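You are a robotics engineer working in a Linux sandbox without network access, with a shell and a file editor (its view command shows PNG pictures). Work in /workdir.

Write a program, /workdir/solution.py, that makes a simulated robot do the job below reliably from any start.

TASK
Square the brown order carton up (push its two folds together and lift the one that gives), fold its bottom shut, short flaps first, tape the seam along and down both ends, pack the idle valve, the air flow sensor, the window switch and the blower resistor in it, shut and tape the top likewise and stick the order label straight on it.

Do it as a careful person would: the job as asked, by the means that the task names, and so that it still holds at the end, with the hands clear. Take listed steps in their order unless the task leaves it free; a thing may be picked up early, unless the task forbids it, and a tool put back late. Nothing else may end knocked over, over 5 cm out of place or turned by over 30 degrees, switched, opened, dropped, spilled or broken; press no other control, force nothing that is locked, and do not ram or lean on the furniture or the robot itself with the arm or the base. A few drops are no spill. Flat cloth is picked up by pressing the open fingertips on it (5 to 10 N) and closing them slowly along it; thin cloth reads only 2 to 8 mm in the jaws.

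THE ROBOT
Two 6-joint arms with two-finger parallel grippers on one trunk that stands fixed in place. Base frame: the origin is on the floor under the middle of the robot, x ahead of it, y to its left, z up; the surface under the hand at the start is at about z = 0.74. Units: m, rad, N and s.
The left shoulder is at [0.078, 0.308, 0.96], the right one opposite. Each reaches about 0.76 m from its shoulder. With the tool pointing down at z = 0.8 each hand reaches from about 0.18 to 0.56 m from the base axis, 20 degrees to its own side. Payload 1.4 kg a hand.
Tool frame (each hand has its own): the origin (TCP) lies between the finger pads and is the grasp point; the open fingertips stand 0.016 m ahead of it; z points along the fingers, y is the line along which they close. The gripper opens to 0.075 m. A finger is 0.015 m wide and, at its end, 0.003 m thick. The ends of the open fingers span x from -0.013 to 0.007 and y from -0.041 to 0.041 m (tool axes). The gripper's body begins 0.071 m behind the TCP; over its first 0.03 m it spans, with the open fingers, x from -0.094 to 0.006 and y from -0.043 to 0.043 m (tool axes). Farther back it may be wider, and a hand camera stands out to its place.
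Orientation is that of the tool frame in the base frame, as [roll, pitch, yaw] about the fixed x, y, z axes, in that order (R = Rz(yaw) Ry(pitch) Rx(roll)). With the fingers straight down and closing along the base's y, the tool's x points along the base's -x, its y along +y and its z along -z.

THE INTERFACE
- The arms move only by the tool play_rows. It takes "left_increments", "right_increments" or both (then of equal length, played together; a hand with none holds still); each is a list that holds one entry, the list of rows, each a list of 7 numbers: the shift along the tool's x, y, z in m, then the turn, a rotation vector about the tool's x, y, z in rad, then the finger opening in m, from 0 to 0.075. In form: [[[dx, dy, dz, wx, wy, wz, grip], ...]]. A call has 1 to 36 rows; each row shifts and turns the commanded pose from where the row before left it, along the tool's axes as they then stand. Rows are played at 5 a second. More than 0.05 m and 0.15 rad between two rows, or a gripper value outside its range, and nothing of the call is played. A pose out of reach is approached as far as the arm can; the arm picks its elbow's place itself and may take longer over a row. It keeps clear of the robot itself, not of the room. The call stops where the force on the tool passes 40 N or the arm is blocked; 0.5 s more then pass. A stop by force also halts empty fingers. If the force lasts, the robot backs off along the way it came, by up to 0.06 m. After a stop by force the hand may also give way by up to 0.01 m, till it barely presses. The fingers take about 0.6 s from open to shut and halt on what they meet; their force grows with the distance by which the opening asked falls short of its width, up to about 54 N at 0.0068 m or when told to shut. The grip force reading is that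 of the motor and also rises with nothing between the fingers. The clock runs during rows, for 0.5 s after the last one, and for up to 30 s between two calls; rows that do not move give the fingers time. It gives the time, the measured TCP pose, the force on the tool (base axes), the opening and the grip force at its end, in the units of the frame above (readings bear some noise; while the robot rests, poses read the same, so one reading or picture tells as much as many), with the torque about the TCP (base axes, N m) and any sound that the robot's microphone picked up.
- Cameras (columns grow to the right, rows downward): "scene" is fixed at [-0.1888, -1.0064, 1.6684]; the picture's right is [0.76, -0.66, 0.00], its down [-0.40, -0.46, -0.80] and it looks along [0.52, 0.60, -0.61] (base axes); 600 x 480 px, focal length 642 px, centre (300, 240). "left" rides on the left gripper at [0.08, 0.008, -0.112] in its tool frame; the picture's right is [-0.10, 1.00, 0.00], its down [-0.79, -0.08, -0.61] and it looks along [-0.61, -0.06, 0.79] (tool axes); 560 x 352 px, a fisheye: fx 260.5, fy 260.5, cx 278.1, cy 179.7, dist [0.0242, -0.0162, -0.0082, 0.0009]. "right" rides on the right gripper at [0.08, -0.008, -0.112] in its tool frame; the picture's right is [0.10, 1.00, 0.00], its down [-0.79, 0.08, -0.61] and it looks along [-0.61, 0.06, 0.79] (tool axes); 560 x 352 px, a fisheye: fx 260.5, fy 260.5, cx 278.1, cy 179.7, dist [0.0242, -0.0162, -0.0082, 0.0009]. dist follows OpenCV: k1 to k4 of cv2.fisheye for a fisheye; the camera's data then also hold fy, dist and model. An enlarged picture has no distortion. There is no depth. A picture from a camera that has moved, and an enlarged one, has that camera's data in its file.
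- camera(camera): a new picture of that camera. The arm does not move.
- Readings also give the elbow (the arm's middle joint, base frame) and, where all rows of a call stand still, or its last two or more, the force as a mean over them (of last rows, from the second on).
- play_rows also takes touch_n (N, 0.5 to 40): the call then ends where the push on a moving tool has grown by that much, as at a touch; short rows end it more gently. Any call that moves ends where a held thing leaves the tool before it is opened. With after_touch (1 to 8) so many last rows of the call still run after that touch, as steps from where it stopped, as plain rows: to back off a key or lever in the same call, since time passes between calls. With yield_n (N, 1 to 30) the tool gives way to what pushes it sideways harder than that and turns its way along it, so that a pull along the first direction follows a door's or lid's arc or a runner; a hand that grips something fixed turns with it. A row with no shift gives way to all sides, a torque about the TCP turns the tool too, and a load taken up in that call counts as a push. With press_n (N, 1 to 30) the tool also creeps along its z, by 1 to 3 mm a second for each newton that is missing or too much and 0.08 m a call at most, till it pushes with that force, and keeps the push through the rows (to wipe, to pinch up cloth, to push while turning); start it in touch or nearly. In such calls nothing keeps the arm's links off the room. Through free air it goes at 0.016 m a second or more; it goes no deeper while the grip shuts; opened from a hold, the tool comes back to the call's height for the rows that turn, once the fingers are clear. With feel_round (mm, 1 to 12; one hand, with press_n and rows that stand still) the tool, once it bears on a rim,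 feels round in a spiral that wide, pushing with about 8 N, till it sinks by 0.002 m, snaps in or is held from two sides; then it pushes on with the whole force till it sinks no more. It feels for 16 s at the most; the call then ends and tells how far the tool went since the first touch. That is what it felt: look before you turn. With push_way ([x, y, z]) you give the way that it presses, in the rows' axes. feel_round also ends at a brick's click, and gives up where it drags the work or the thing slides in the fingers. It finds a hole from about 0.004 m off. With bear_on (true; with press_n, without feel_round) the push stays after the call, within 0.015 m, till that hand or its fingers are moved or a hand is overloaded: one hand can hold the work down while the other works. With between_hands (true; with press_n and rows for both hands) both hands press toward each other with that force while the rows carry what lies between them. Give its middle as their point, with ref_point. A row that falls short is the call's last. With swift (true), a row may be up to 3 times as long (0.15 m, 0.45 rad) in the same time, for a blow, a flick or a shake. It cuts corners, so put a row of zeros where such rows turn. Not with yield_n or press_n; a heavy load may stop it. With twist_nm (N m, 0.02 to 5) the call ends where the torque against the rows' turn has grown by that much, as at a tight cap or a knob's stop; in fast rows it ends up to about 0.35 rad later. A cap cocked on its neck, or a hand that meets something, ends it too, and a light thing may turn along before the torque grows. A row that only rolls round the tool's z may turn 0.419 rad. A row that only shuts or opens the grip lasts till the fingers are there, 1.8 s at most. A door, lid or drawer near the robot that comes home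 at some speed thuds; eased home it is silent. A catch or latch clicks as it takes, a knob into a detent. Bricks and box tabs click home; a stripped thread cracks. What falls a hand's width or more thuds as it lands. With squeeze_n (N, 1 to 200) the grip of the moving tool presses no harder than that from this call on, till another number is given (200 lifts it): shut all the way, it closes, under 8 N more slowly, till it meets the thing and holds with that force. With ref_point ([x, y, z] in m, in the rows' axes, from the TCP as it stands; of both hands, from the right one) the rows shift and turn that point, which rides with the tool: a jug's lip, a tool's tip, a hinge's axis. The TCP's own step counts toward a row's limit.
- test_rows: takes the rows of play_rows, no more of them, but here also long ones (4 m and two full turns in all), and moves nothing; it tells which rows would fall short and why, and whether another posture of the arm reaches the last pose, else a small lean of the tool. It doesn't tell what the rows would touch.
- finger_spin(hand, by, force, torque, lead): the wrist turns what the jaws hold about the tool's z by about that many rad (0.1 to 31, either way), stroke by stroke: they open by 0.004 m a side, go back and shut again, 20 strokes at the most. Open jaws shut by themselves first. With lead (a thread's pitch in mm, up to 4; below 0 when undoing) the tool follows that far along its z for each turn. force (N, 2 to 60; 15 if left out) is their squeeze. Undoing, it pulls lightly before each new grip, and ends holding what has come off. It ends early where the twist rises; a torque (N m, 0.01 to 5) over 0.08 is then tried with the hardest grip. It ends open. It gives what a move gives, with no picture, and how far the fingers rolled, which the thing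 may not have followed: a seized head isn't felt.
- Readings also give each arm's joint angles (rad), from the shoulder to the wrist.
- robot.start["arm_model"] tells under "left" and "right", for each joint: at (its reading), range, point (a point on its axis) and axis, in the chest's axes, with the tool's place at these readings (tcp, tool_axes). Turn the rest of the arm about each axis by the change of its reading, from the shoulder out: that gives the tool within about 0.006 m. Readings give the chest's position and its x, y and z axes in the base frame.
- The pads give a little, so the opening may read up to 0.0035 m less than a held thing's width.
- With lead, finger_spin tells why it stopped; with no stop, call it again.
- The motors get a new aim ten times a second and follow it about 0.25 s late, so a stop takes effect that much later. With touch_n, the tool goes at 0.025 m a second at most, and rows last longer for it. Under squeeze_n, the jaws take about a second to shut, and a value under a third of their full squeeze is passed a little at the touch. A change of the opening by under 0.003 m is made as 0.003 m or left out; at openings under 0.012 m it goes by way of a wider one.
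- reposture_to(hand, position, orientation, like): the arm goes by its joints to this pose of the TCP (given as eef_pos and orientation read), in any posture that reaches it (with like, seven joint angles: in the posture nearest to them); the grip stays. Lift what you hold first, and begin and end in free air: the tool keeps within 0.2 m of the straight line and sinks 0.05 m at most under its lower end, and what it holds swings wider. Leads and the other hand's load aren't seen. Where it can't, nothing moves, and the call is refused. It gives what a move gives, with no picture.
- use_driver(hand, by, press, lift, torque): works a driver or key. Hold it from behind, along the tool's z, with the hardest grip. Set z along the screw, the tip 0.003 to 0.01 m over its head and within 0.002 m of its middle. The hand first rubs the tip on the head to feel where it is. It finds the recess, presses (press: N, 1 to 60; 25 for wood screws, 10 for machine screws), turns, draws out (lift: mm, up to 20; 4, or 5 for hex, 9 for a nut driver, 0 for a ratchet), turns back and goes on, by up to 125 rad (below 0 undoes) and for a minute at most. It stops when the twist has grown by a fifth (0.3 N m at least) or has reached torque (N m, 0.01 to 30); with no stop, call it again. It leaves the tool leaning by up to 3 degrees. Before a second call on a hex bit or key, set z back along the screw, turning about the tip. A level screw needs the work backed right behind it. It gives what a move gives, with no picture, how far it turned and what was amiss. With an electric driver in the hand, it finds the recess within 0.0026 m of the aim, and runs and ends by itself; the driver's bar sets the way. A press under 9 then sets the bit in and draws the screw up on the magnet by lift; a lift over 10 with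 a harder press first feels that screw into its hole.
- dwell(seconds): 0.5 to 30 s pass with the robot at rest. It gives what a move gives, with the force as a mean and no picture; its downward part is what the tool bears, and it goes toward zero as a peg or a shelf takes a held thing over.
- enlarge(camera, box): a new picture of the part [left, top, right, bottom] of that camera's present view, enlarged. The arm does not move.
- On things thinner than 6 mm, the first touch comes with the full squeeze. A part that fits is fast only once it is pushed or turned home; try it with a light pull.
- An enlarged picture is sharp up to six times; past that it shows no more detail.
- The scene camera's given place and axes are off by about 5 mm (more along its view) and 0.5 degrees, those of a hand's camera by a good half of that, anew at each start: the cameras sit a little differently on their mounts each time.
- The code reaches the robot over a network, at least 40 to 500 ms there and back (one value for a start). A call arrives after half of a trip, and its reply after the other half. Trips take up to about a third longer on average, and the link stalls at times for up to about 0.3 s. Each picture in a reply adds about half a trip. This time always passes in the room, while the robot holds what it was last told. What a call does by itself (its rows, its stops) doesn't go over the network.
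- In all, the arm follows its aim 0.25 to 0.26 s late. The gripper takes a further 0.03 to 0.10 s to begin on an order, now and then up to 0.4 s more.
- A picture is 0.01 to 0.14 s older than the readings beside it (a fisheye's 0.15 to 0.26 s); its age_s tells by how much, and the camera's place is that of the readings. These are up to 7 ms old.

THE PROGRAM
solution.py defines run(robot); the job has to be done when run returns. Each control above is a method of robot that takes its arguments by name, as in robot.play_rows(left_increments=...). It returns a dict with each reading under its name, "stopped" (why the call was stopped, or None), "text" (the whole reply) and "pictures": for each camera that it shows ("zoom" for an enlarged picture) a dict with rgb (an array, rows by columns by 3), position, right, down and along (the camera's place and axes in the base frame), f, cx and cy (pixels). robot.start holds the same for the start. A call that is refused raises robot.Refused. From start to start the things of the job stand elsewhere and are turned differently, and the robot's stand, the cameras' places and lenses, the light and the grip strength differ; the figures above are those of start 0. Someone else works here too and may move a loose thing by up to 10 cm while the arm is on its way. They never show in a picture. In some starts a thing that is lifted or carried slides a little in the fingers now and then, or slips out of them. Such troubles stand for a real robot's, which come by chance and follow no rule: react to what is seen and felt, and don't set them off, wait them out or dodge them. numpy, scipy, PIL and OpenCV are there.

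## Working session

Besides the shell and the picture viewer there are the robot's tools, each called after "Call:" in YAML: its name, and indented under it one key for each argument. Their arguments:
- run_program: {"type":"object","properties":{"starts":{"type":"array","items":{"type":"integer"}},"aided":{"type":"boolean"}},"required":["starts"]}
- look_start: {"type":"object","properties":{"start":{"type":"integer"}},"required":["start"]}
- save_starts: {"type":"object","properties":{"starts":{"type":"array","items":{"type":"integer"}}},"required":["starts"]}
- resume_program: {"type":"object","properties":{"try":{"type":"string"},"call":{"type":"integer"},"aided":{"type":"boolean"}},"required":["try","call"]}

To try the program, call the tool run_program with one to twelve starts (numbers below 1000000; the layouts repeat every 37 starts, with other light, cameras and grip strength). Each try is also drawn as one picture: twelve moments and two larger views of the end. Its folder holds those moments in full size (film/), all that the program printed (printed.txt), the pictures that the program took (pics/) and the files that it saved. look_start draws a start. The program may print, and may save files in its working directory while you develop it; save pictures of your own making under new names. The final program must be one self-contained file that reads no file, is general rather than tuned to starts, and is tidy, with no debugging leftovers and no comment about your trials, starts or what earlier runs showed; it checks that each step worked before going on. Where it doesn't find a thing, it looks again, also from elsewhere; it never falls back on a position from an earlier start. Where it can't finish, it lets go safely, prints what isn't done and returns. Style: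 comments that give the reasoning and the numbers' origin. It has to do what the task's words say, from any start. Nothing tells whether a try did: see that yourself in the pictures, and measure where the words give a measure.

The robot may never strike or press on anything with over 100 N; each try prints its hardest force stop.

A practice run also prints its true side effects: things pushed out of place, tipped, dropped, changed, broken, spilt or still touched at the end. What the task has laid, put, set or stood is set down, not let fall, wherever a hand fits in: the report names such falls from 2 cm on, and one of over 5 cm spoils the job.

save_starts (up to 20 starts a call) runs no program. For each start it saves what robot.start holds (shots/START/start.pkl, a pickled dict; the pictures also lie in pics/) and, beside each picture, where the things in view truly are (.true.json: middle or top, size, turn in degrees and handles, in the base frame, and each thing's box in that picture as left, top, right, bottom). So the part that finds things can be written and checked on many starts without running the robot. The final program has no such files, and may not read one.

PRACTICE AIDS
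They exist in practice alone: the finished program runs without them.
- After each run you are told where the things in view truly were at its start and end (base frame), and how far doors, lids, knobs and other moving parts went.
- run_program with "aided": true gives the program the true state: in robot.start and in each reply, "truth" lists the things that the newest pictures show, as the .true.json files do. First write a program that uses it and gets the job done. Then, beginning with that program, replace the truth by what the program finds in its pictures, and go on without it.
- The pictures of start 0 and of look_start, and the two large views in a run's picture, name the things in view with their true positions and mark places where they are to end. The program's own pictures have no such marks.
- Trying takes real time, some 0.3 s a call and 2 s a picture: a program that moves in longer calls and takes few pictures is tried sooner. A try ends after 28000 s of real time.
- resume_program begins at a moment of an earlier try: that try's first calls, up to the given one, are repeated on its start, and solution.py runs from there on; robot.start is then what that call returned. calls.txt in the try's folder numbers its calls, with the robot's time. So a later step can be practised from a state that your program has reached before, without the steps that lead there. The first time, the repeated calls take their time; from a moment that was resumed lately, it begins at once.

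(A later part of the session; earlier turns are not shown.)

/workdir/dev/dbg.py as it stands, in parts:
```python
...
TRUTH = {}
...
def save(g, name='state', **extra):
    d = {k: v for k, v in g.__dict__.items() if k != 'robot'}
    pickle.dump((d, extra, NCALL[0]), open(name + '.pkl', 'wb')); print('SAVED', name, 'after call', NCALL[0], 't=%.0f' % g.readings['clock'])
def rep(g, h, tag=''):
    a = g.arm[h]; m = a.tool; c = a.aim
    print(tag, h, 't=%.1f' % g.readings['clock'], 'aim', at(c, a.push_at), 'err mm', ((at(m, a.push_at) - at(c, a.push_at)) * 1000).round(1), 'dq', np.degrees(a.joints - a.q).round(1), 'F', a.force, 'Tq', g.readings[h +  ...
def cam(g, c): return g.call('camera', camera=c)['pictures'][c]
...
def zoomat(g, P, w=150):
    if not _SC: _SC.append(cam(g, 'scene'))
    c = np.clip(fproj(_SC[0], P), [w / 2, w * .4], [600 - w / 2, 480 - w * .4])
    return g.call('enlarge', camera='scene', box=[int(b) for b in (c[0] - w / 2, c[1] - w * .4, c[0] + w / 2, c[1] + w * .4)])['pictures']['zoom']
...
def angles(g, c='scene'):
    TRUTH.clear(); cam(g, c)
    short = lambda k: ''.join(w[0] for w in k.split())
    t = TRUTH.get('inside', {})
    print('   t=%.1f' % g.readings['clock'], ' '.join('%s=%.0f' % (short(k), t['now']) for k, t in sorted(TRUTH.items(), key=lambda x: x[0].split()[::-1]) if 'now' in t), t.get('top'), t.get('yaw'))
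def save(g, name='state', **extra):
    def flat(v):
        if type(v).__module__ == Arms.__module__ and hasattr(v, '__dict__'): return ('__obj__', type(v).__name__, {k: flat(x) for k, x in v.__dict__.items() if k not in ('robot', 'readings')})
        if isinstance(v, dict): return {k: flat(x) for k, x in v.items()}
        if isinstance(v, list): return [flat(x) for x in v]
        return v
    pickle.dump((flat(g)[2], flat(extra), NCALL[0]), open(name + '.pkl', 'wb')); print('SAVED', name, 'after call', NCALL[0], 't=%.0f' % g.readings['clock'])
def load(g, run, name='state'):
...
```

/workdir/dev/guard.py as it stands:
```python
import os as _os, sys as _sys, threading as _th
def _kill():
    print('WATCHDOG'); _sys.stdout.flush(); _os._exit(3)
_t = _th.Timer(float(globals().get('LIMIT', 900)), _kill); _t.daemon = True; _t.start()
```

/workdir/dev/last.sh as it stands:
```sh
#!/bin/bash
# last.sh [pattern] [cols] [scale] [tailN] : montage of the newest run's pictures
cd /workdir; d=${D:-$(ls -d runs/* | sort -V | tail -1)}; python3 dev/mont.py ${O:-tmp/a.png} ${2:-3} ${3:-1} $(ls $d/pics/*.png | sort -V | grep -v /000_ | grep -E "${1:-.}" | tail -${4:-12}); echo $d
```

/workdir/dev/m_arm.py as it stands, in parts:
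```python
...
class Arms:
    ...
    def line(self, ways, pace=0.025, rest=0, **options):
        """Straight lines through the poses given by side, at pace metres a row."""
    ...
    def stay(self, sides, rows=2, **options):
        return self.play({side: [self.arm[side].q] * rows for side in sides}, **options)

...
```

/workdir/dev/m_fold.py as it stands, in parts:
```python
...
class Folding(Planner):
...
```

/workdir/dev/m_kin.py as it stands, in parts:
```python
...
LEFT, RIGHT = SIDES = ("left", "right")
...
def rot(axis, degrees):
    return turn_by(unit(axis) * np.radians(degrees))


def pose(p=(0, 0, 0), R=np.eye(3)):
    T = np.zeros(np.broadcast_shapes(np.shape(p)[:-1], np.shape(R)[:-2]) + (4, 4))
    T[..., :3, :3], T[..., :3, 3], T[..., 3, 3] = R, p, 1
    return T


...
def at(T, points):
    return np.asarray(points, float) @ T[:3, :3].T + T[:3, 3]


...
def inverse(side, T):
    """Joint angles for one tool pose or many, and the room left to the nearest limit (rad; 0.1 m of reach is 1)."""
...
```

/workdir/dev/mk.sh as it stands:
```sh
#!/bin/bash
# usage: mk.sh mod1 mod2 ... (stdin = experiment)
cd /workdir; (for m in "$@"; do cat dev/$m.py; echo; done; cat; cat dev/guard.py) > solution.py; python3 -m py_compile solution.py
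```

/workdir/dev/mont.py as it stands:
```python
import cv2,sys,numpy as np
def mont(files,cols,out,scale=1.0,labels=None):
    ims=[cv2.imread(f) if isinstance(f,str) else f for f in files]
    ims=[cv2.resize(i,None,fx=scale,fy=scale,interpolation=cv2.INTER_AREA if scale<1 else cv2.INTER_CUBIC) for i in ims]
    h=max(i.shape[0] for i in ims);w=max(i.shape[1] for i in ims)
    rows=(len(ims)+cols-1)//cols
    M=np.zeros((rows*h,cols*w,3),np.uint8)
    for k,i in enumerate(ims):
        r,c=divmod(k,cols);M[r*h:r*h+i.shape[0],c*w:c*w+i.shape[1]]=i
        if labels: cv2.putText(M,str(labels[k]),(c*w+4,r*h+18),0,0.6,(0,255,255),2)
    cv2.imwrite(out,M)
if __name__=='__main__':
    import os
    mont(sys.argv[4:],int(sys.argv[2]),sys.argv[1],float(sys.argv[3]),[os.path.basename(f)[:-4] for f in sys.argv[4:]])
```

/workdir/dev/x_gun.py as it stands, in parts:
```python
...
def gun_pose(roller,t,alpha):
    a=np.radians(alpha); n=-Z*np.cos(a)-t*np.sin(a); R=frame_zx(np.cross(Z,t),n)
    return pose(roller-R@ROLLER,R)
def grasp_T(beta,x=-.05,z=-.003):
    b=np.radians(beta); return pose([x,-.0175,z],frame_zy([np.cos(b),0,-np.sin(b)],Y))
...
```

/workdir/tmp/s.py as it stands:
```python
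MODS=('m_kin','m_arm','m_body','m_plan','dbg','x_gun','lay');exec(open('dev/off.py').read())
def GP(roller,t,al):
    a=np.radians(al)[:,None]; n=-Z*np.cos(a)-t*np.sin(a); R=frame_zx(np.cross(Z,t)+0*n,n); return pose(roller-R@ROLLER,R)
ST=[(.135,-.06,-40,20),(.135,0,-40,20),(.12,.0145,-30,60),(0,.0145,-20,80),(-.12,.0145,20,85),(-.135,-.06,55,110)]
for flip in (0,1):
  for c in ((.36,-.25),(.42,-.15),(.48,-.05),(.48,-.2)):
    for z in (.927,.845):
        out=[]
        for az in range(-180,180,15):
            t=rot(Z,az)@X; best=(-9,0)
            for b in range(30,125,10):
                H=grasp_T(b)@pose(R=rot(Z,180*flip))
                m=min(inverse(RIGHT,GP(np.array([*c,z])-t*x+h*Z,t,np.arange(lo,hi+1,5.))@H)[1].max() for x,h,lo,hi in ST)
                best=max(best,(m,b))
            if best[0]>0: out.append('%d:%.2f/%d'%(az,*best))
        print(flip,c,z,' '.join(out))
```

Call:
resume_program:
  try: "037_start12"
  call: 241
  aided: true

```text
start 12: the program ran to its end; ended at 338 s after 24 calls; force stops 0; side effects: wj carton back bottom is still touched; wj carton front bottom is still touched; wj tape gun is still touched; picture: runs/038_start12/film.png
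truly, at the start (base frame, m): idle valve middle [0.483, 0.214, 0.759], turned 80.0 degrees; brown order carton inside top [0.418, 0.004, 0.829], turned -80.0 degrees; air flow sensor middle [0.234, 0.353, 0.754], turned 81.0 degrees; window switch middle [0.346, 0.389, 0.756], turned 45.0 degrees; blower resistor middle [0.275, 0.27, 0.756], turned 174.0 degrees; order label middle [0.566, 0.279, 0.816], turned -80.0 degrees; brown order carton front bottom flap middle [0.37, -0.005, 0.743], turned to 0.0 degrees (shut 90.0, open 0.0); brown order carton left bottom flap middle [0.367, 0.03, 0.749], turned to 0.0 degrees (shut 90.0, open 0.0); brown order carton back bottom flap middle [0.4, -0.172, 0.752], turned to 0.0 degrees (shut 90.0, open 0.0); brown order carton left wall middle [0.456, 0.046, 0.749], turned to 2.0 degrees (shut 90.0, open 0.0); brown order carton right bottom flap middle [0.41, -0.206, 0.746], turned to -0.0 degrees (shut 90.0, open 0.0); brown order carton back wall middle [0.492, -0.155, 0.752], turned to 178.0 degrees (shut 90.0, open 0.0); brown order carton right wall middle [0.498, -0.19, 0.746], turned to 2.0 degrees (shut 90.0, open 0.0); brown order carton left top flap middle [0.544, 0.062, 0.749], turned to 0.0 degrees (shut 90.0, open 0.0); brown order carton front top flap middle [0.554, 0.028, 0.743], turned to 0.0 degrees (shut 90.0, open 0.0); label feeder middle [0.592, 0.284, 0.778], turned -80.0 degrees
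truly, at the end (base frame, m): brown order carton middle [0.313, -0.062, 0.88], turned -178.0 degrees; idle valve middle [0.483, 0.223, 0.759], turned 93.0 degrees; brown order carton inside top [0.314, -0.149, 0.924], turned -178.0 degrees; air flow sensor middle [0.234, 0.353, 0.754], turned 81.0 degrees; window switch middle [0.346, 0.389, 0.756], turned 45.0 degrees; blower resistor middle [0.275, 0.27, 0.756], turned 174.0 degrees; order label middle [0.566, 0.28, 0.816], turned -80.0 degrees; brown order carton front bottom flap middle [0.312, -0.106, 0.93], turned to 90.3 degrees (shut 90.0, open 0.0); brown order carton back bottom flap middle [0.31, -0.193, 0.929], turned to 90.3 degrees (shut 90.0, open 0.0); brown order carton left bottom flap middle [0.39, -0.145, 0.93], turned to 90.0 degrees (shut 90.0, open 0.0); red tape gun middle [0.41, -0.151, 1.069], turned -6.0 degrees; brown order carton right bottom flap middle [0.233, -0.154, 0.921], turned to 90.0 degrees (shut 90.0, open 0.0); brown order carton back wall middle [0.315, -0.236, 0.878], turned to 91.8 degrees (shut 90.0, open 0.0); brown order carton left wall middle [0.435, -0.144, 0.885], turned to 88.2 degrees (shut 90.0, open 0.0); brown order carton right wall middle [0.192, -0.154, 0.872], turned to 88.2 degrees (shut 90.0, open 0.0); brown order carton front top flap middle [0.318, -0.062, 0.786], turned to 1.3 degrees (shut 90.0, open 0.0)
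truly, parts that move: brown order carton front bottom flap turns from 90 (shut) to 0 (open) degrees: 0 at the start, -1.4 to 90.3 on the way, 90.3 at the end; brown order carton left bottom flap turns from 90 (shut) to 0 (open) degrees: 0 at the start, -1.1 to 154.6 on the way, 90 at the end; brown order carton back bottom flap turns from 90 (shut) to 0 (open) degrees: 0 at the start, 0 to 90.3 on the way, 90.3 at the end; brown order carton left wall turns from 90 (shut) to 0 (open) degrees: 2 at the start, 2 to 94.1 on the way, 88.2 at the end; brown order carton right bottom flap turns from 90 (shut) to 0 (open) degrees: -0 at the start, -0 to 151 on the way, 90 at the end; brown order carton back wall turns from 90 (shut) to 0 (open) degrees: 178 at the start, 85.9 to 178 on the way, 91.8 at the end; brown order carton right wall turns from 90 (shut) to 0 (open) degrees: 2 at the start, 2 to 94.1 on the way, 88.2 at the end; brown order carton left top flap turns from 90 (shut) to 0 (open) degrees: 0 at the start, 0 to 1.2 on the way, 1.2 at the end
 right t=320.3 aim [ 0.5502 -0.1339  0.8677] err mm [-2.3 -1.2 -4. ] dq [-0.2  0.1  0.6 -0.2  0.1  0. ] F [ 9.2 -2.5 -3.4] Tq [-0.09, 0.16, -0.02] gap 0.0218 57.9
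   t=320.3 bbf=90 fbf=90 lbf=90 rbf=90 rtf=-0 bw=92 lw=88 rw=88 [0.393, -0.141, 0.922] -177.0
{'red tape gun': ([0.547, -0.133, 1.009], [0.307, 0.125, 0.058])}
 right t=324.0 aim [ 0.5262 -0.135   0.8677] err mm [-0.9  4.4  2.2] dq [-0.  -0.5  1.1 -1.4  1.1  1. ] F [11.9 -1.4 -1.4] Tq [-0.11, -0.61, -0.14] gap 0.0218 57.6
   t=324.0 bbf=90 fbf=90 lbf=90 rbf=90 rtf=-0 bw=92 lw=88 rw=88 [0.389, -0.141, 0.924] -176.0
{'red tape gun': ([0.526, -0.134, 1.017], [0.307, 0.125, 0.058])}
 right t=326.0 aim [ 0.5262 -0.135   0.8977] err mm [-14.2   4.3  -4.9] dq [-0.1 -0.4  2.1  0.1  1.3  1.2] F [ 2.7  1.9 -6.9] Tq [0.02, -0.6, -0.09] gap 0.0218 58.0
   t=326.0 bbf=90 fbf=90 lbf=90 rbf=90 ftf=1 rtf=-0 bw=92 rw=88 [0.381, -0.142, 0.928] -176.0
{'red tape gun': ([0.519, -0.135, 1.039], [0.307, 0.125, 0.058])}
   >> [252] heard: rip
 right t=328.0 aim [ 0.5262 -0.135   0.9277] err mm [-15.4   4.3   0.2] dq [-0.2 -0.8  1.5  1.1  1.3  1.2] F [-2.8  3.2 -7. ] Tq [-0.02, -0.61, 0.02] gap 0.0218 57.9
   t=328.0 bbf=90 fbf=90 lbf=90 rbf=90 ftf=1 rtf=-0 bw=92 rw=88 [0.383, -0.141, 0.927] -176.0
{'red tape gun': ([0.517, -0.135, 1.075], [0.307, 0.125, 0.058])}
   >> [255] heard: rip
 right t=331.6 aim [ 0.5102 -0.1358  0.9442] err mm [  7.9 -13.1 -28.7] dq [-0.2  2.2  1.5 -2.4 -2.7 -0.4] F [10.1 -0.9 -0.5] Tq [0.2, -0.27, 0.1] gap 0.0218 58.1
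   t=331.6 bbf=90 fbf=89 lbf=90 rbf=90 ftf=1 rtf=-0 bw=92 rw=88 [0.387, -0.141, 0.924] -176.0
{'red tape gun': ([0.506, -0.141, 1.061], [0.307, 0.125, 0.058])}
 right t=335.6 aim [ 0.4603 -0.1381  0.9442] err mm [ 16.2 -19.4 -24.4] dq [-0.4  2.1  1.1 -2.9 -3.8 -1.4] F [ 9.6 -1.3 -1.3] Tq [0.16, -0.41, -0.03] gap 0.0218 57.7
   t=335.6 bbf=90 fbf=90 lbf=90 rbf=90 ftf=1 bw=92 lw=88 rw=88 [0.346, -0.145, 0.925] -176.0
{'red tape gun': ([0.447, -0.148, 1.065], [0.307, 0.125, 0.058])}
 right t=337.9 aim [ 0.4203 -0.14    0.9442] err mm [ 20.7 -20.8 -20.8] dq [-0.4  2.   0.9 -3.5 -4.2 -1.5] F [10.6 -0.7 -1.8] Tq [0.13, -0.62, 0.03] gap 0.0218 57.6
   t=337.9 bbf=90 fbf=90 lbf=90 rbf=90 ftf=1 bw=92 lw=88 rw=88 [0.314, -0.149, 0.924] -178.0
{'red tape gun': ([0.41, -0.151, 1.069], [0.307, 0.125, 0.058])}
SAVED mid after call 265 t=338
```

```bash
cd /workdir && dev/last.sh 'zoom|left|right' 3 0.7 9
```

```text
runs/038_start12
```

View /workdir/tmp/a.png

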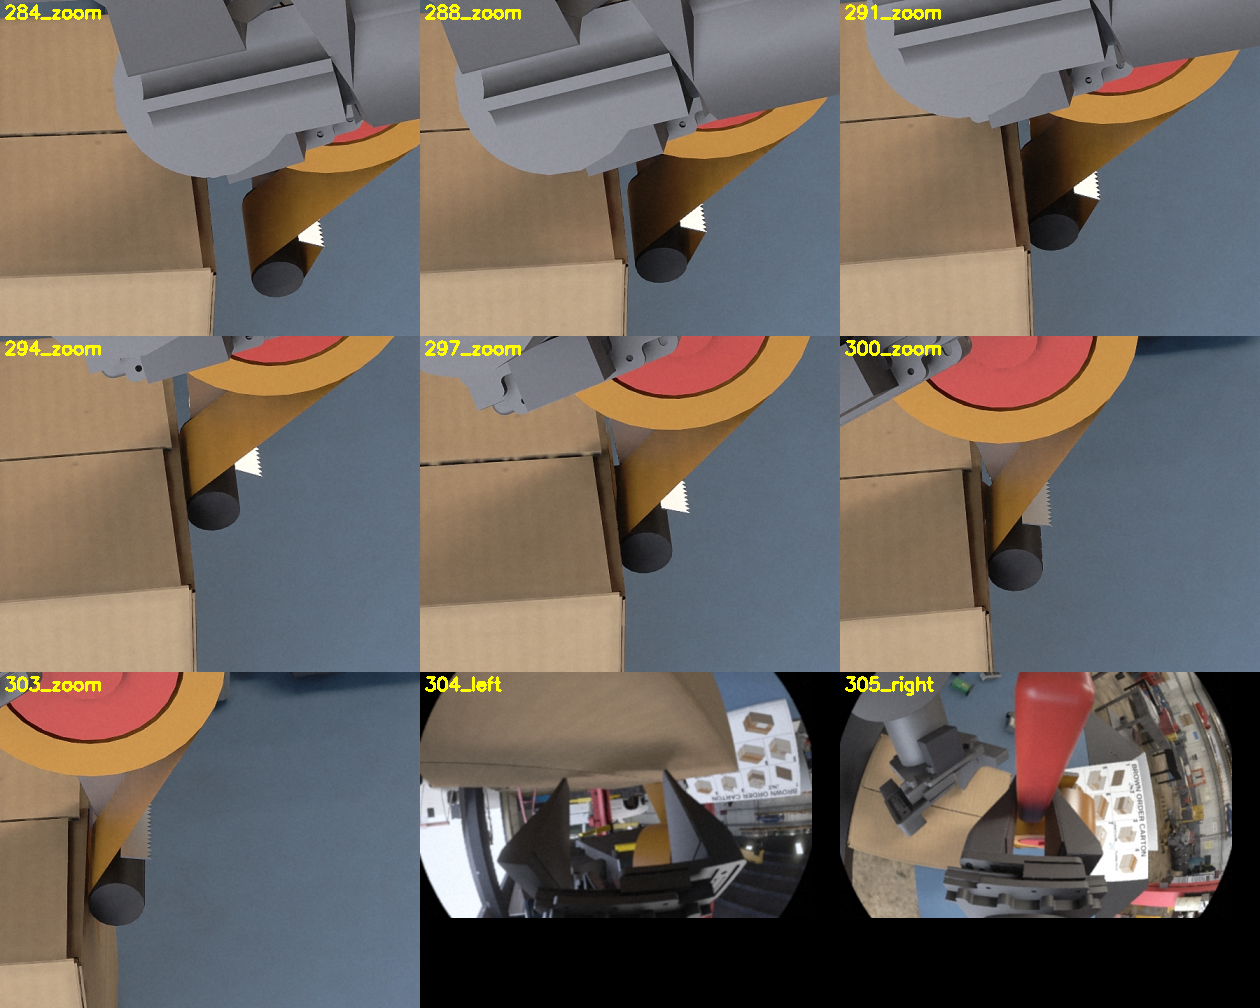

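```bash
cd /workdir && cat > tmp/run.py <<'E'
def run(robot):
    g=Folding(robot); e=load(g,'037_start12','gun'); R=g.arm['right']; L=g.arm['left']; H=e['H']
    C=g.carton; ev=C.frame[:3,0]
    P=lambda x,z,a: gun_pose(at(C.frame,(x,0,z)),-ev,a)@H
    def look(x,z):
        rep(g,RIGHT); angles(g); zoomat(g,at(C.frame,(x,0,z)),150); print({k:(v.get('centre')) for k,v in TRUTH.items() if 'tape' in k})
    g.stay([LEFT],5,push={LEFT:-22*Z+2*ev})
    g.line({RIGHT:P(.136,-.06,20)},pace=.005); g.stay([RIGHT],6,push={RIGHT:-4*ev}); look(.13,-.03)
    g.line({RIGHT:P(.136,-.03,20)},pace=.005,push={RIGHT:-2*ev+2*Z}); look(.13,-.03)
    g.line({RIGHT:P(.136,0,20)},pace=.005,push={RIGHT:3*Z}); look(.13,-.03)
    g.line({RIGHT:P(.136,.04,25)},pace=.005,push={RIGHT:3*Z}); look(.13,0)
    g.line({RIGHT:P(.11,.05,30)},pace=.005,push={RIGHT:3*Z-1*ev}); look(.11,0)
    g.line({RIGHT:P(.07,.04,30)},pace=.005,push={RIGHT:1*Z-3*ev}); look(.10,0)
    g.line({RIGHT:P(.05,.016,30)},pace=.005,push={RIGHT:-3*Z-3*ev}); look(.10,0)
    g.line({RIGHT:P(.02,.016,30)},pace=.005,push={RIGHT:-7*Z-3*ev}); look(.10,0)
    cam(g,'left'); save(g,'mid',H=H)
E
dev/mk.sh m_kin m_arm m_body m_plan m_carton m_fold dbg x_gun x_fold < tmp/run.py
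```

```text
(no output)
```

Call:
resume_program:
  try: "037_start12"
  call: 241
  aided: true

```text
start 12: the program ran to its end; ended at 341 s after 28 calls; force stops 0; side effects: wj carton back bottom is still touched; wj carton front bottom is still touched; wj tape gun is still touched; picture: runs/039_start12/film.png
truly, at the start (base frame, m): idle valve middle [0.483, 0.214, 0.759], turned 80.0 degrees; brown order carton inside top [0.418, 0.004, 0.829], turned -80.0 degrees; air flow sensor middle [0.234, 0.353, 0.754], turned 81.0 degrees; window switch middle [0.346, 0.389, 0.756], turned 45.0 degrees; blower resistor middle [0.275, 0.27, 0.756], turned 174.0 degrees; order label middle [0.566, 0.279, 0.816], turned -80.0 degrees; brown order carton front bottom flap middle [0.37, -0.005, 0.743], turned to 0.0 degrees (shut 90.0, open 0.0); brown order carton left bottom flap middle [0.367, 0.03, 0.749], turned to 0.0 degrees (shut 90.0, open 0.0); brown order carton back bottom flap middle [0.4, -0.172, 0.752], turned to 0.0 degrees (shut 90.0, open 0.0); brown order carton left wall middle [0.456, 0.046, 0.749], turned to 2.0 degrees (shut 90.0, open 0.0); brown order carton right bottom flap middle [0.41, -0.206, 0.746], turned to -0.0 degrees (shut 90.0, open 0.0); brown order carton back wall middle [0.492, -0.155, 0.752], turned to 178.0 degrees (shut 90.0, open 0.0); brown order carton right wall middle [0.498, -0.19, 0.746], turned to 2.0 degrees (shut 90.0, open 0.0); brown order carton left top flap middle [0.544, 0.062, 0.749], turned to 0.0 degrees (shut 90.0, open 0.0); brown order carton front top flap middle [0.554, 0.028, 0.743], turned to 0.0 degrees (shut 90.0, open 0.0); label feeder middle [0.592, 0.284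, 0.778], turned -80.0 degrees
truly, at the end (base frame, m): brown order carton middle [0.388, -0.055, 0.877], turned -177.0 degrees; idle valve middle [0.483, 0.223, 0.759], turned 93.0 degrees; brown order carton inside top [0.393, -0.141, 0.922], turned -177.0 degrees; air flow sensor middle [0.234, 0.353, 0.754], turned 81.0 degrees; window switch middle [0.346, 0.389, 0.756], turned 45.0 degrees; blower resistor middle [0.275, 0.27, 0.756], turned 174.0 degrees; order label middle [0.566, 0.28, 0.816], turned -80.0 degrees; brown order carton right bottom flap middle [0.312, -0.147, 0.924], turned to 90.0 degrees (shut 90.0, open 0.0); red tape gun middle [0.379, -0.139, 1.09], turned 6.0 degrees; brown order carton right wall middle [0.269, -0.148, 0.877], turned to 88.5 degrees (shut 90.0, open 0.0); brown order carton front bottom flap middle [0.39, -0.098, 0.928], turned to 90.3 degrees (shut 90.0, open 0.0); brown order carton back bottom flap middle [0.391, -0.185, 0.928], turned to 90.3 degrees (shut 90.0, open 0.0); brown order carton back wall middle [0.393, -0.228, 0.877], turned to 91.5 degrees (shut 90.0, open 0.0); brown order carton left bottom flap middle [0.469, -0.136, 0.924], turned to 90.3 degrees (shut 90.0, open 0.0); brown order carton right top flap middle [0.269, -0.148, 0.787], turned to -0.0 degrees (shut 90.0, open 0.0); brown order carton front top flap middle [0.388, -0.056, 0.783], turned to 1.4 degrees (shut 90.0, open 0.0)
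truly, parts that move: brown order carton front bottom flap turns from 90 (shut) to 0 (open) degrees: 0 at the start, 0 to 90.3 on the way, 90.3 at the end; brown order carton left bottom flap turns from 90 (shut) to 0 (open) degrees: 0 at the start, 0 to 90.3 on the way, 90.3 at the end; brown order carton back bottom flap turns from 90 (shut) to 0 (open) degrees: 0 at the start, 0 to 90.3 on the way, 90.3 at the end; brown order carton left wall turns from 90 (shut) to 0 (open) degrees: 2 at the start, 2 to 88.5 on the way, 88.5 at the end; brown order carton right bottom flap turns from 90 (shut) to 0 (open) degrees: -0 at the start, -0 to 90 on the way, 90 at the end; brown order carton back wall turns from 90 (shut) to 0 (open) degrees: 178 at the start, 91.5 to 178 on the way, 91.5 at the end; brown order carton right wall turns from 90 (shut) to 0 (open) degrees: 2 at the start, 2 to 88.5 on the way, 88.5 at the end; brown order carton left top flap turns from 90 (shut) to 0 (open) degrees: 0 at the start, 0 to 0 on the way, 0 at the end
 right t=325.3 aim [ 0.5262 -0.135   0.8677] err mm [3.8 1.9 0.1] dq [ 0.1 -0.   0.5 -1.4  0.3  0.4] F [10.6 -0.6 -2.6] Tq [-0.1, -0.48, -0.13] gap 0.0218 58.5
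   t=325.3 bbf=90 fbf=90 lbf=90 rbf=90 rtf=-0 bw=92 lw=88 rw=88 [0.392, -0.141, 0.923] -177.0
{'red tape gun': [0.528, -0.134, 1.014]}
 right t=327.4 aim [ 0.5262 -0.135   0.8977] err mm [-1.2  4.5  2.1] dq [-0.1 -0.4  0.9 -0.9  1.2  0.4] F [ 2.3  0.7 -7.2] Tq [-0.18, -0.13, -0.06] gap 0.0218 57.8
   t=327.4 bbf=90 fbf=89 lbf=90 rbf=90 ftf=2 rtf=-0 bw=92 rw=88 [0.393, -0.141, 0.922] -177.0
{'red tape gun': [0.523, -0.134, 1.045]}
 right t=329.3 aim [ 0.5262 -0.135   0.9277] err mm [ 4.9  8.8 15.1] dq [-0.2 -1.   0.4 -1.6  2.5  0.3] F [-6.2  2.9 -7.5] Tq [-0.15, 0.19, -0.07] gap 0.0218 58.2
   t=329.3 bbf=90 fbf=89 lbf=90 rbf=90 ftf=2 rtf=-0 bw=92 rw=88 [0.393, -0.141, 0.922] -177.0
{'red tape gun': [0.523, -0.131, 1.089]}
 right t=331.7 aim [ 0.5262 -0.135   0.9677] err mm [ 5.1  9.1 13.6] dq [-0.1 -0.7  0.3 -1.7  2.5  0. ] F [ 3.2  0.2 -4.7] Tq [-0.15, 0.22, -0.1] gap 0.0218 58.4
   t=331.7 bbf=90 fbf=89 lbf=90 rbf=90 ftf=2 rtf=-0 bw=92 rw=88 [0.393, -0.141, 0.922] -177.0
{'red tape gun': [0.51, -0.131, 1.126]}
 right t=334.4 aim [ 0.5002 -0.1362  0.9777] err mm [-1.6 13.  15.7] dq [ 0.1 -0.7 -0.3 -0.5  3.   0.3] F [ 5.8 -1.8 -0.7] Tq [-0.13, 0.35, -0.07] gap 0.0218 57.5
   t=334.4 bbf=90 fbf=89 lbf=90 rbf=90 ftf=2 rtf=-0 bw=92 rw=88 [0.393, -0.141, 0.922] -177.0
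{'red tape gun': [0.467, -0.13, 1.137]}
 right t=337.0 aim [ 0.4603 -0.1381  0.9677] err mm [-19.   15.3   0.4] dq [ 0.6 -0.2  0.8  1.6  2.7  1.3] F [ 5.8 -1.7 -1.9] Tq [-0.08, 0.17, -0.01] gap 0.0218 57.9
   t=337.0 bbf=90 fbf=89 lbf=90 rbf=90 ftf=2 rtf=-0 bw=92 rw=88 [0.393, -0.141, 0.922] -177.0
{'red tape gun': [0.42, -0.13, 1.113]}
 right t=339.1 aim [ 0.4403 -0.139   0.9437] err mm [-27.5  14.7   0.1] dq [ 0.6 -0.3  0.3  3.5  2.5  1.9] F [ 4.2 -1.1  3. ] Tq [-0.17, 0.03, -0.03] gap 0.0218 58.0
   t=339.1 bbf=90 fbf=90 lbf=90 rbf=90 ftf=2 rtf=-0 bw=92 rw=88 [0.393, -0.141, 0.922] -177.0
{'red tape gun': [0.396, -0.131, 1.091]}
   >> [266] heard: rip
 right t=341.1 aim [ 0.4103 -0.1404  0.9437] err mm [-13.7   7.4  -2.3] dq [-0.1  0.   0.8  0.5  1.8  2.8] F [ 7.5 -1.5  5.1] Tq [0.1, -0.48, -0.09] gap 0.0218 57.6
   t=341.1 bbf=90 fbf=90 lbf=90 rbf=90 ftf=1 rtf=-0 bw=92 rw=88 [0.393, -0.141, 0.922] -177.0
{'red tape gun': [0.379, -0.139, 1.09]}
SAVED mid after call 269 t=341
```

```bash
cd /workdir && dev/last.sh 'zoom|left|right' 3 0.7 9
```

```text
runs/039_start12
```

View /workdir/tmp/a.png

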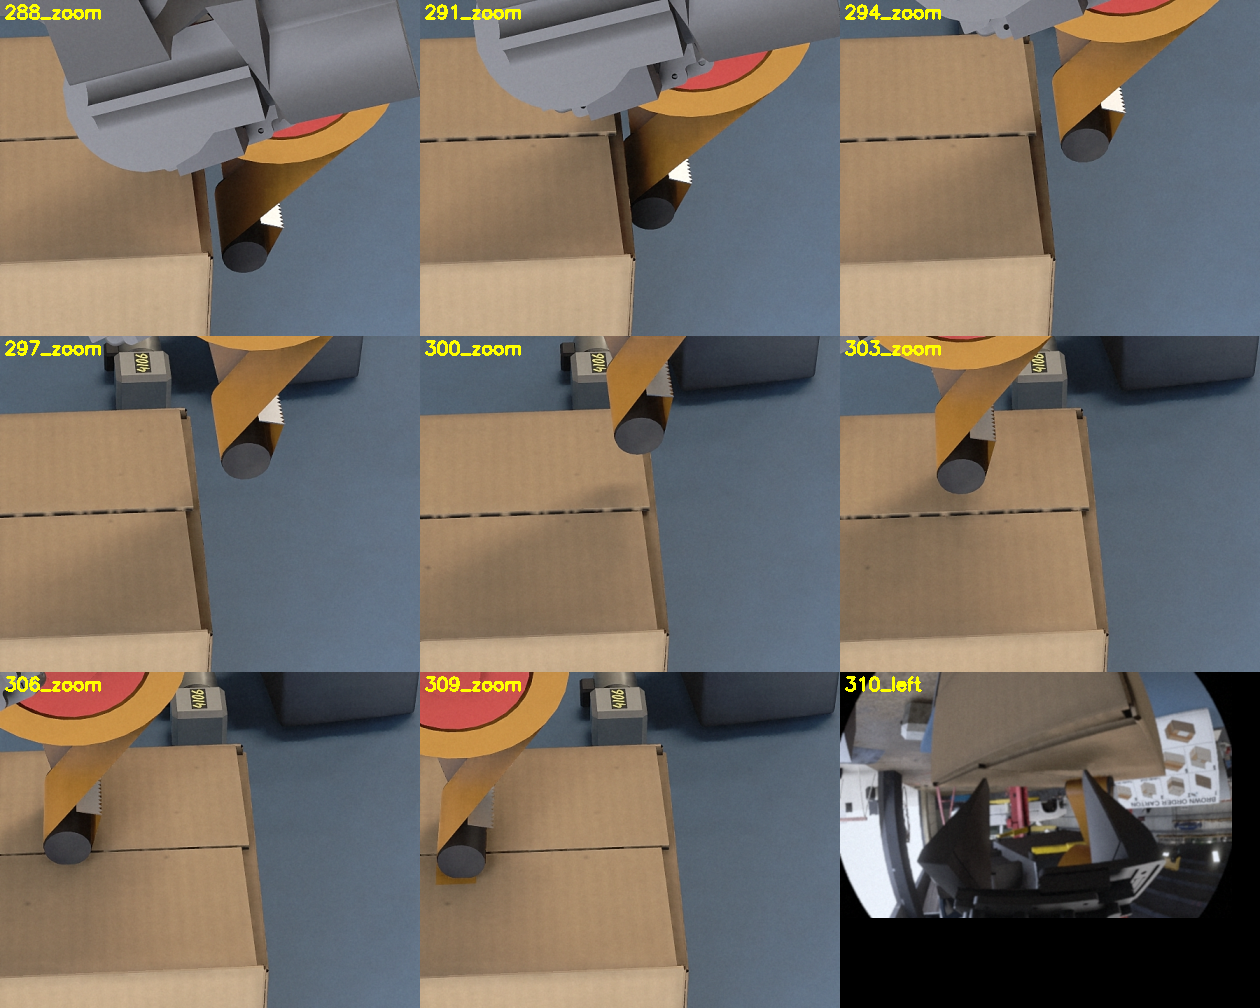

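```bash
cd /workdir && cat > tmp/run.py <<'E'
def run(robot):
    g=Folding(robot); e=load(g,'037_start12','gun'); R=g.arm['right']; L=g.arm['left']; H=e['H']
    C=g.carton; ev=C.frame[:3,0]
    P=lambda x,z,a: gun_pose(at(C.frame,(x,0,z)),-ev,a)@H
    def look(x,z):
        rep(g,RIGHT); angles(g); zoomat(g,at(C.frame,(x,0,z)),150); print({k:(v.get('centre')) for k,v in TRUTH.items() if 'tape' in k})
    g.stay([LEFT],5,push={LEFT:-22*Z+2*ev})
    g.line({RIGHT:[P(.16,-.06,-3),P(.136,-.06,-3)]},pace=.008); g.stay([RIGHT],6,push={RIGHT:-4*ev}); look(.13,-.03)
    g.line({RIGHT:P(.136,-.03,0)},pace=.005,push={RIGHT:-4*ev+2*Z}); look(.13,-.03)
    g.line({RIGHT:P(.136,0,8)},pace=.005,push={RIGHT:-2*ev+3*Z}); look(.13,-.03)
    g.line({RIGHT:P(.136,.04,20)},pace=.005,push={RIGHT:3*Z}); look(.13,0)
    g.line({RIGHT:P(.11,.05,30)},pace=.005,push={RIGHT:3*Z-1*ev}); look(.11,0)
    g.line({RIGHT:P(.07,.04,30)},pace=.005,push={RIGHT:1*Z-3*ev}); look(.10,0)
    g.line({RIGHT:P(.05,.016,30)},pace=.005,push={RIGHT:-3*Z-3*ev}); look(.10,0)
    g.line({RIGHT:P(.02,.016,30)},pace=.005,push={RIGHT:-7*Z-3*ev}); look(.10,0)
    cam(g,'left'); save(g,'mid',H=H)
E
dev/mk.sh m_kin m_arm m_body m_plan m_carton m_fold dbg x_gun x_fold < tmp/run.py; python3 dev/dry.py 2>&1 | tail -3
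```

```text
sol.Failed: the right arm cannot reach
```

Call:
resume_program:
  try: "037_start12"
  call: 241
  aided: true

```text
start 12: the program crashed; ended at 322 s after 1 calls; force stops 0; side effects: wj carton back bottom is still touched; wj carton front bottom is still touched; wj tape gun is still touched; picture: runs/040_start12/film.png
truly, at the start (base frame, m): idle valve middle [0.483, 0.214, 0.759], turned 80.0 degrees; brown order carton inside top [0.418, 0.004, 0.829], turned -80.0 degrees; air flow sensor middle [0.234, 0.353, 0.754], turned 81.0 degrees; window switch middle [0.346, 0.389, 0.756], turned 45.0 degrees; blower resistor middle [0.275, 0.27, 0.756], turned 174.0 degrees; order label middle [0.566, 0.279, 0.816], turned -80.0 degrees; brown order carton front bottom flap middle [0.37, -0.005, 0.743], turned to 0.0 degrees (shut 90.0, open 0.0); brown order carton left bottom flap middle [0.367, 0.03, 0.749], turned to 0.0 degrees (shut 90.0, open 0.0); brown order carton back bottom flap middle [0.4, -0.172, 0.752], turned to 0.0 degrees (shut 90.0, open 0.0); brown order carton left wall middle [0.456, 0.046, 0.749], turned to 2.0 degrees (shut 90.0, open 0.0); brown order carton right bottom flap middle [0.41, -0.206, 0.746], turned to -0.0 degrees (shut 90.0, open 0.0); brown order carton back wall middle [0.492, -0.155, 0.752], turned to 178.0 degrees (shut 90.0, open 0.0); brown order carton right wall middle [0.498, -0.19, 0.746], turned to 2.0 degrees (shut 90.0, open 0.0); brown order carton left top flap middle [0.544, 0.062, 0.749], turned to 0.0 degrees (shut 90.0, open 0.0); brown order carton front top flap middle [0.554, 0.028, 0.743], turned to 0.0 degrees (shut 90.0, open 0.0); label feeder middle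 [0.592, 0.284, 0.778], turned -80.0 degrees
truly, at the end (base frame, m): brown order carton middle [0.388, -0.054, 0.877], turned -177.0 degrees; idle valve middle [0.483, 0.223, 0.759], turned 93.0 degrees; brown order carton inside top [0.393, -0.141, 0.922], turned -177.0 degrees; air flow sensor middle [0.234, 0.353, 0.754], turned 81.0 degrees; window switch middle [0.346, 0.389, 0.756], turned 45.0 degrees; blower resistor middle [0.275, 0.27, 0.756], turned 174.0 degrees; order label middle [0.566, 0.28, 0.816], turned -80.0 degrees; brown order carton right bottom flap middle [0.312, -0.147, 0.924], turned to 90.0 degrees (shut 90.0, open 0.0); red tape gun middle [0.547, -0.133, 1.009], turned 1.0 degrees; brown order carton right wall middle [0.269, -0.148, 0.877], turned to 88.5 degrees (shut 90.0, open 0.0); brown order carton front bottom flap middle [0.39, -0.098, 0.928], turned to 89.6 degrees (shut 90.0, open 0.0); brown order carton back bottom flap middle [0.391, -0.185, 0.928], turned to 90.3 degrees (shut 90.0, open 0.0); brown order carton left bottom flap middle [0.469, -0.136, 0.924], turned to 90.0 degrees (shut 90.0, open 0.0); brown order carton back wall middle [0.393, -0.228, 0.877], turned to 91.5 degrees (shut 90.0, open 0.0); brown order carton right top flap middle [0.269, -0.148, 0.787], turned to -0.0 degrees (shut 90.0, open 0.0); brown order carton left wall middle [0.512, -0.135, 0.877], turned to 88.5 degrees (shut 90.0, open 0.0)
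truly, parts that move: brown order carton front bottom flap turns from 90 (shut) to 0 (open) degrees: 0 at the start, 0 to 89.7 on the way, 89.6 at the end; brown order carton left bottom flap turns from 90 (shut) to 0 (open) degrees: 0 at the start, 0 to 90 on the way, 90 at the end; brown order carton back bottom flap turns from 90 (shut) to 0 (open) degrees: 0 at the start, 0 to 90.3 on the way, 90.3 at the end; brown order carton left wall turns from 90 (shut) to 0 (open) degrees: 2 at the start, 2 to 88.5 on the way, 88.5 at the end; brown order carton right bottom flap turns from 90 (shut) to 0 (open) degrees: -0 at the start, -0 to 90 on the way, 90 at the end; brown order carton back wall turns from 90 (shut) to 0 (open) degrees: 178 at the start, 91.5 to 178 on the way, 91.5 at the end; brown order carton right wall turns from 90 (shut) to 0 (open) degrees: 2 at the start, 2 to 88.5 on the way, 88.5 at the end; brown order carton left top flap turns from 90 (shut) to 0 (open) degrees: 0 at the start, 0 to 0 on the way, 0 at the end
Traceback (most recent call last):
  File "solution.py", line 770, in run
    g.line({RIGHT:[P(.16,-.06,-3),P(.136,-.06,-3)]},pace=.008); g.stay([RIGHT],6,push={RIGHT:-4*ev}); look(.13,-.03)
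    ~~~~~~^^^^^^^^^^^^^^^^^^^^^^^^^^^^^^^^^^^^^^^^^^^^^^^^^^^^
  File "solution.py", line 292, in line
    raise Failed("the %s arm cannot reach" % side)
<run_path>.Failed: the right arm cannot reach
```

```bash
cd /workdir && dev/last.sh 'zoom|left|right' 3 0.7 9
```

```text
runs/040_start12
```

View /workdir/tmp/a.png

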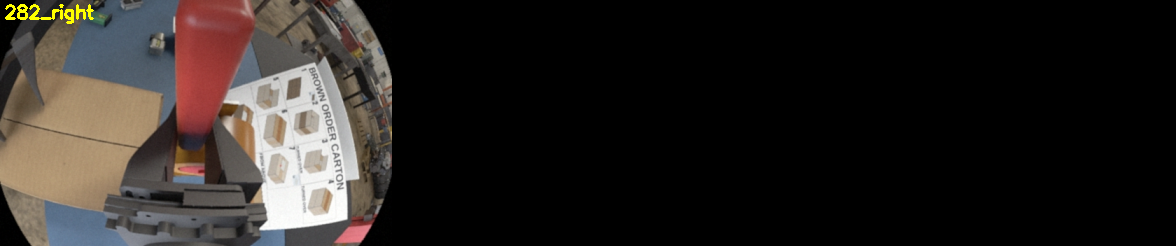

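```bash
cd /workdir && cat > tmp/run.py <<'E'
def run(robot):
    g=Folding(robot); e=load(g,'037_start12','gun'); R=g.arm['right']; L=g.arm['left']; H=e['H']
    C=g.carton; ev=C.frame[:3,0]
    P=lambda x,z,a: gun_pose(at(C.frame,(x,0,z)),-ev,a)@H
    def look(x,z):
        rep(g,RIGHT); angles(g); zoomat(g,at(C.frame,(x,0,z)),150)
    g.stay([LEFT],5,push={LEFT:-22*Z+2*ev})
    g.line({RIGHT:[P(.16,.04,25),P(.11,.04,25),P(.11,.018,25)]},pace=.012); g.stay([RIGHT],6,push={RIGHT:-3*Z}); look(.08,0)
    g.stay([RIGHT],6,push={RIGHT:-7*Z}); look(.08,0)
    g.line({RIGHT:P(.07,.016,30)},pace=.005,push={RIGHT:-7*Z-3*ev}); look(.08,0)
    g.line({RIGHT:P(.04,.016,30)},pace=.005,push={RIGHT:-7*Z-3*ev}); look(.08,0); save(g,'laid',H=H)
    g.line({RIGHT:P(.025,.03,30)},pace=.005,push={RIGHT:-3*ev}); look(.08,0)
    g.line({RIGHT:P(.01,.05,30)},pace=.005,push={RIGHT:1*Z-3*ev}); look(.08,0)
    g.line({RIGHT:P(.01,.05,15)},pace=.005); look(.08,0)
    g.line({RIGHT:P(.01,.03,0)},pace=.005); look(.08,0)
    g.line({RIGHT:P(.0,.025,-10)},pace=.005); look(.08,0)
E
dev/mk.sh m_kin m_arm m_body m_plan m_carton m_fold dbg x_gun x_fold < tmp/run.py; python3 dev/dry.py 2>&1 | tail -3; ls runs/020_start12/pics | head -40; cat dev/off.py
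```

```text
sol.Failed: the right arm cannot reach


000_left.json
000_left.png
000_right.json
000_right.png
000_scene.json
000_scene.png
001_right.json
001_right.png
010_right.json
010_right.png
012_right.json
012_right.png
015_right.json
015_right.png
021_right.json
021_right.png
022_left.json
022_left.png
023_zoom.json
023_zoom.png
024_scene.json
024_scene.png
025_zoom.json
025_zoom.png
027_right.json
027_right.png
028_left.json
028_left.png
029_zoom.json
029_zoom.png
030_zoom.json
030_zoom.png
033_right.json
033_right.png
034_left.json
034_left.png
035_zoom.json
035_zoom.png
036_zoom.json
036_zoom.png
import sys,pickle,json,cv2,glob
sys.path.insert(0,'/workdir/dev')
from mont import mont
for _m in globals().get('MODS',('m_kin','m_arm','dbg')): exec(compile(open('/workdir/dev/%s.py'%_m).read(),_m,'exec'))
def loadpic(f):
    p=json.load(open(f[:-3]+'json'));p['rgb']=cv2.imread(f)[...,::-1].copy()
    for k in ('position','right','down','along'): p[k]=np.array(p[k])
    return p
def rect(p,T,xr,yr,r,grid=.02):
    B,A=np.meshgrid(np.arange(yr[1],yr[0],-r),np.arange(*xr,r),indexing='ij')
    uv=fproj(p,at(T,np.stack([A,B,A*0],-1))).astype('f')
    o=cv2.remap(p['rgb'][...,::-1].copy(),uv[...,0],uv[...,1],cv2.INTER_CUBIC)
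    if grid:
        for a in np.arange(*yr,grid):
            y=int((yr[1]-a)/r);cv2.line(o,(0,y),(o.shape[1],y),(0,255,255),1);cv2.putText(o,'%d'%round(a*100),(0,y-2),0,.4,(255,255,255))
        for a in np.arange(*xr,grid):
            y=int((a-xr[0])/r);cv2.line(o,(y,0),(y,o.shape[0]),(0,255,255),1);cv2.putText(o,'%d'%round(a*100),(y+2,o.shape[0]-4),0,.4,(255,255,255))
    return o
```

```bash
cd /workdir && cat > tmp/t.py <<'E'
MODS=('m_kin','m_arm','m_body','m_plan','dbg','x_gun','lay');exec(open('dev/off.py').read())
H=grasp_T(60); F=pose([.3903,-.1414,.9277],rot(Z,2.7))
for x,z in ((.11,.018),(.04,.016),(.01,.03),(.01,.05),(0,.025)):
    print(x,z,[(a,round(float(inverse(RIGHT,gun_pose(at(F,(x,0,z)),-F[:3,0],a)@H)[1]),2)) for a in range(-20,50,10)])
E
python3 tmp/t.py; D=runs/020_start12 dev/last.sh '_(right|zoom)' 4 0.6 12
```

```text
0.11 0.018 [(-20, -1.1), (-10, -0.75), (0, -0.43), (10, -0.14), (20, 0.27), (30, 0.46), (40, 0.45)]
0.04 0.016 [(-20, -0.69), (-10, -0.61), (0, -0.21), (10, 0.09), (20, 0.34), (30, 0.46), (40, 0.44)]
0.01 0.03 [(-20, -0.74), (-10, -0.56), (0, -0.19), (10, 0.06), (20, 0.28), (30, 0.45), (40, 0.43)]
0.01 0.05 [(-20, -0.78), (-10, -0.7), (0, -0.3), (10, -0.03), (20, 0.2), (30, 0.42), (40, 0.43)]
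0 0.025 [(-20, -0.75), (-10, -0.43), (0, -0.15), (10, 0.09), (20, 0.3), (30, 0.45), (40, 0.43)]
runs/020_start12
```

View /workdir/tmp/a.png

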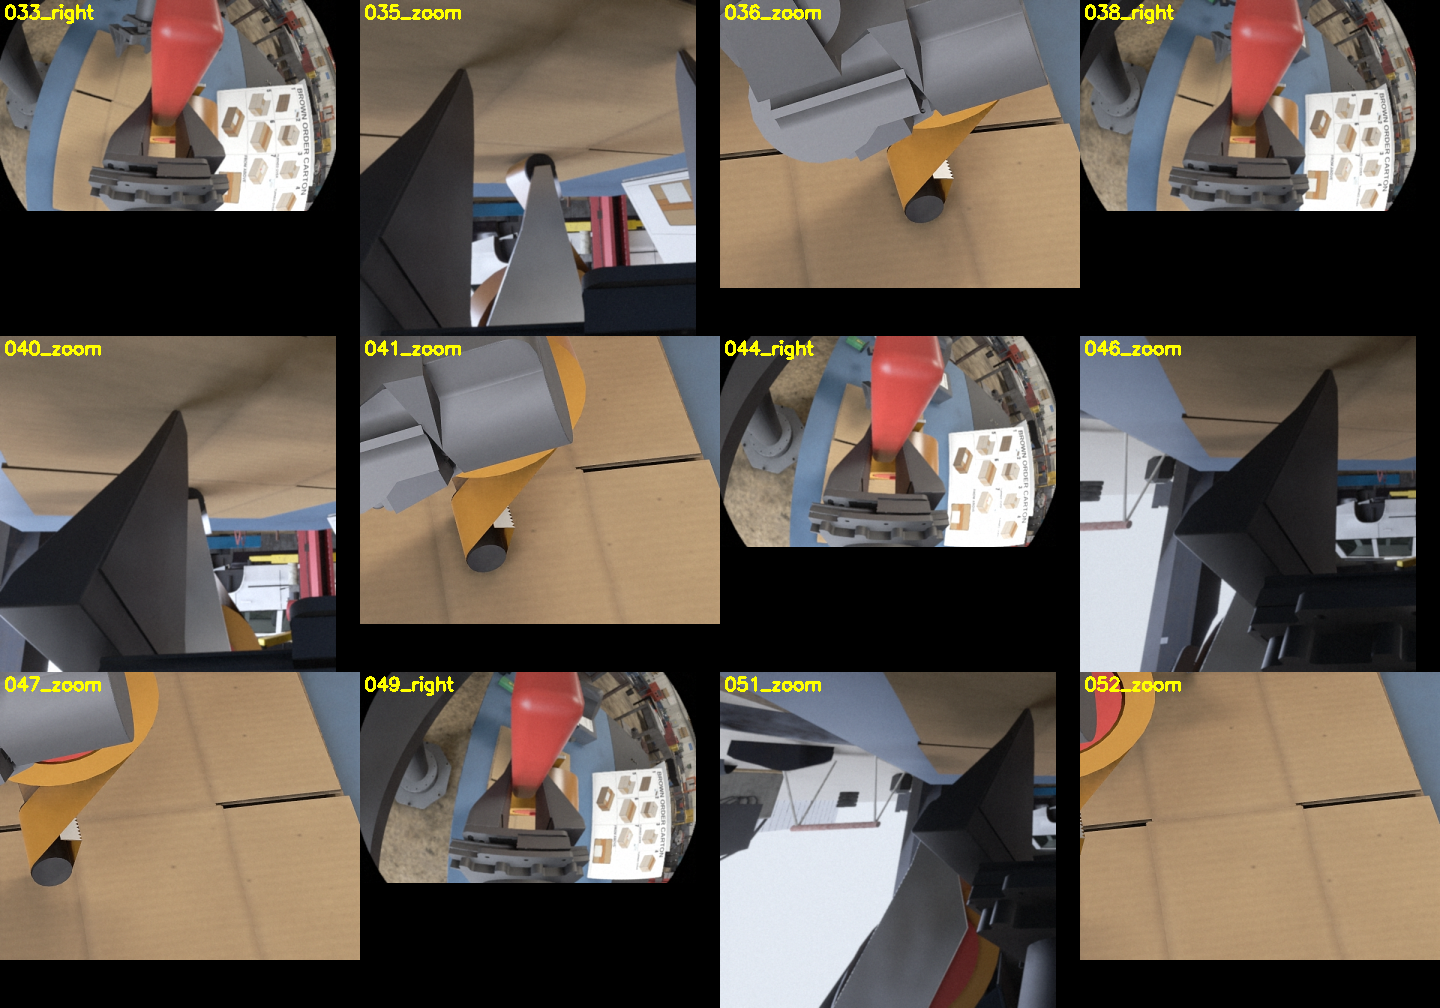

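```bash
cd /workdir && sed -i 's/P(.01,.03,0)/P(.01,.08,20)/; s/P(.0,.025,-10)/P(-.0,.022,10)/' tmp/run.py && dev/mk.sh m_kin m_arm m_body m_plan m_carton m_fold dbg x_gun x_fold < tmp/run.py; python3 dev/dry.py 2>&1 | tail -3
```

```text
dry ok
```

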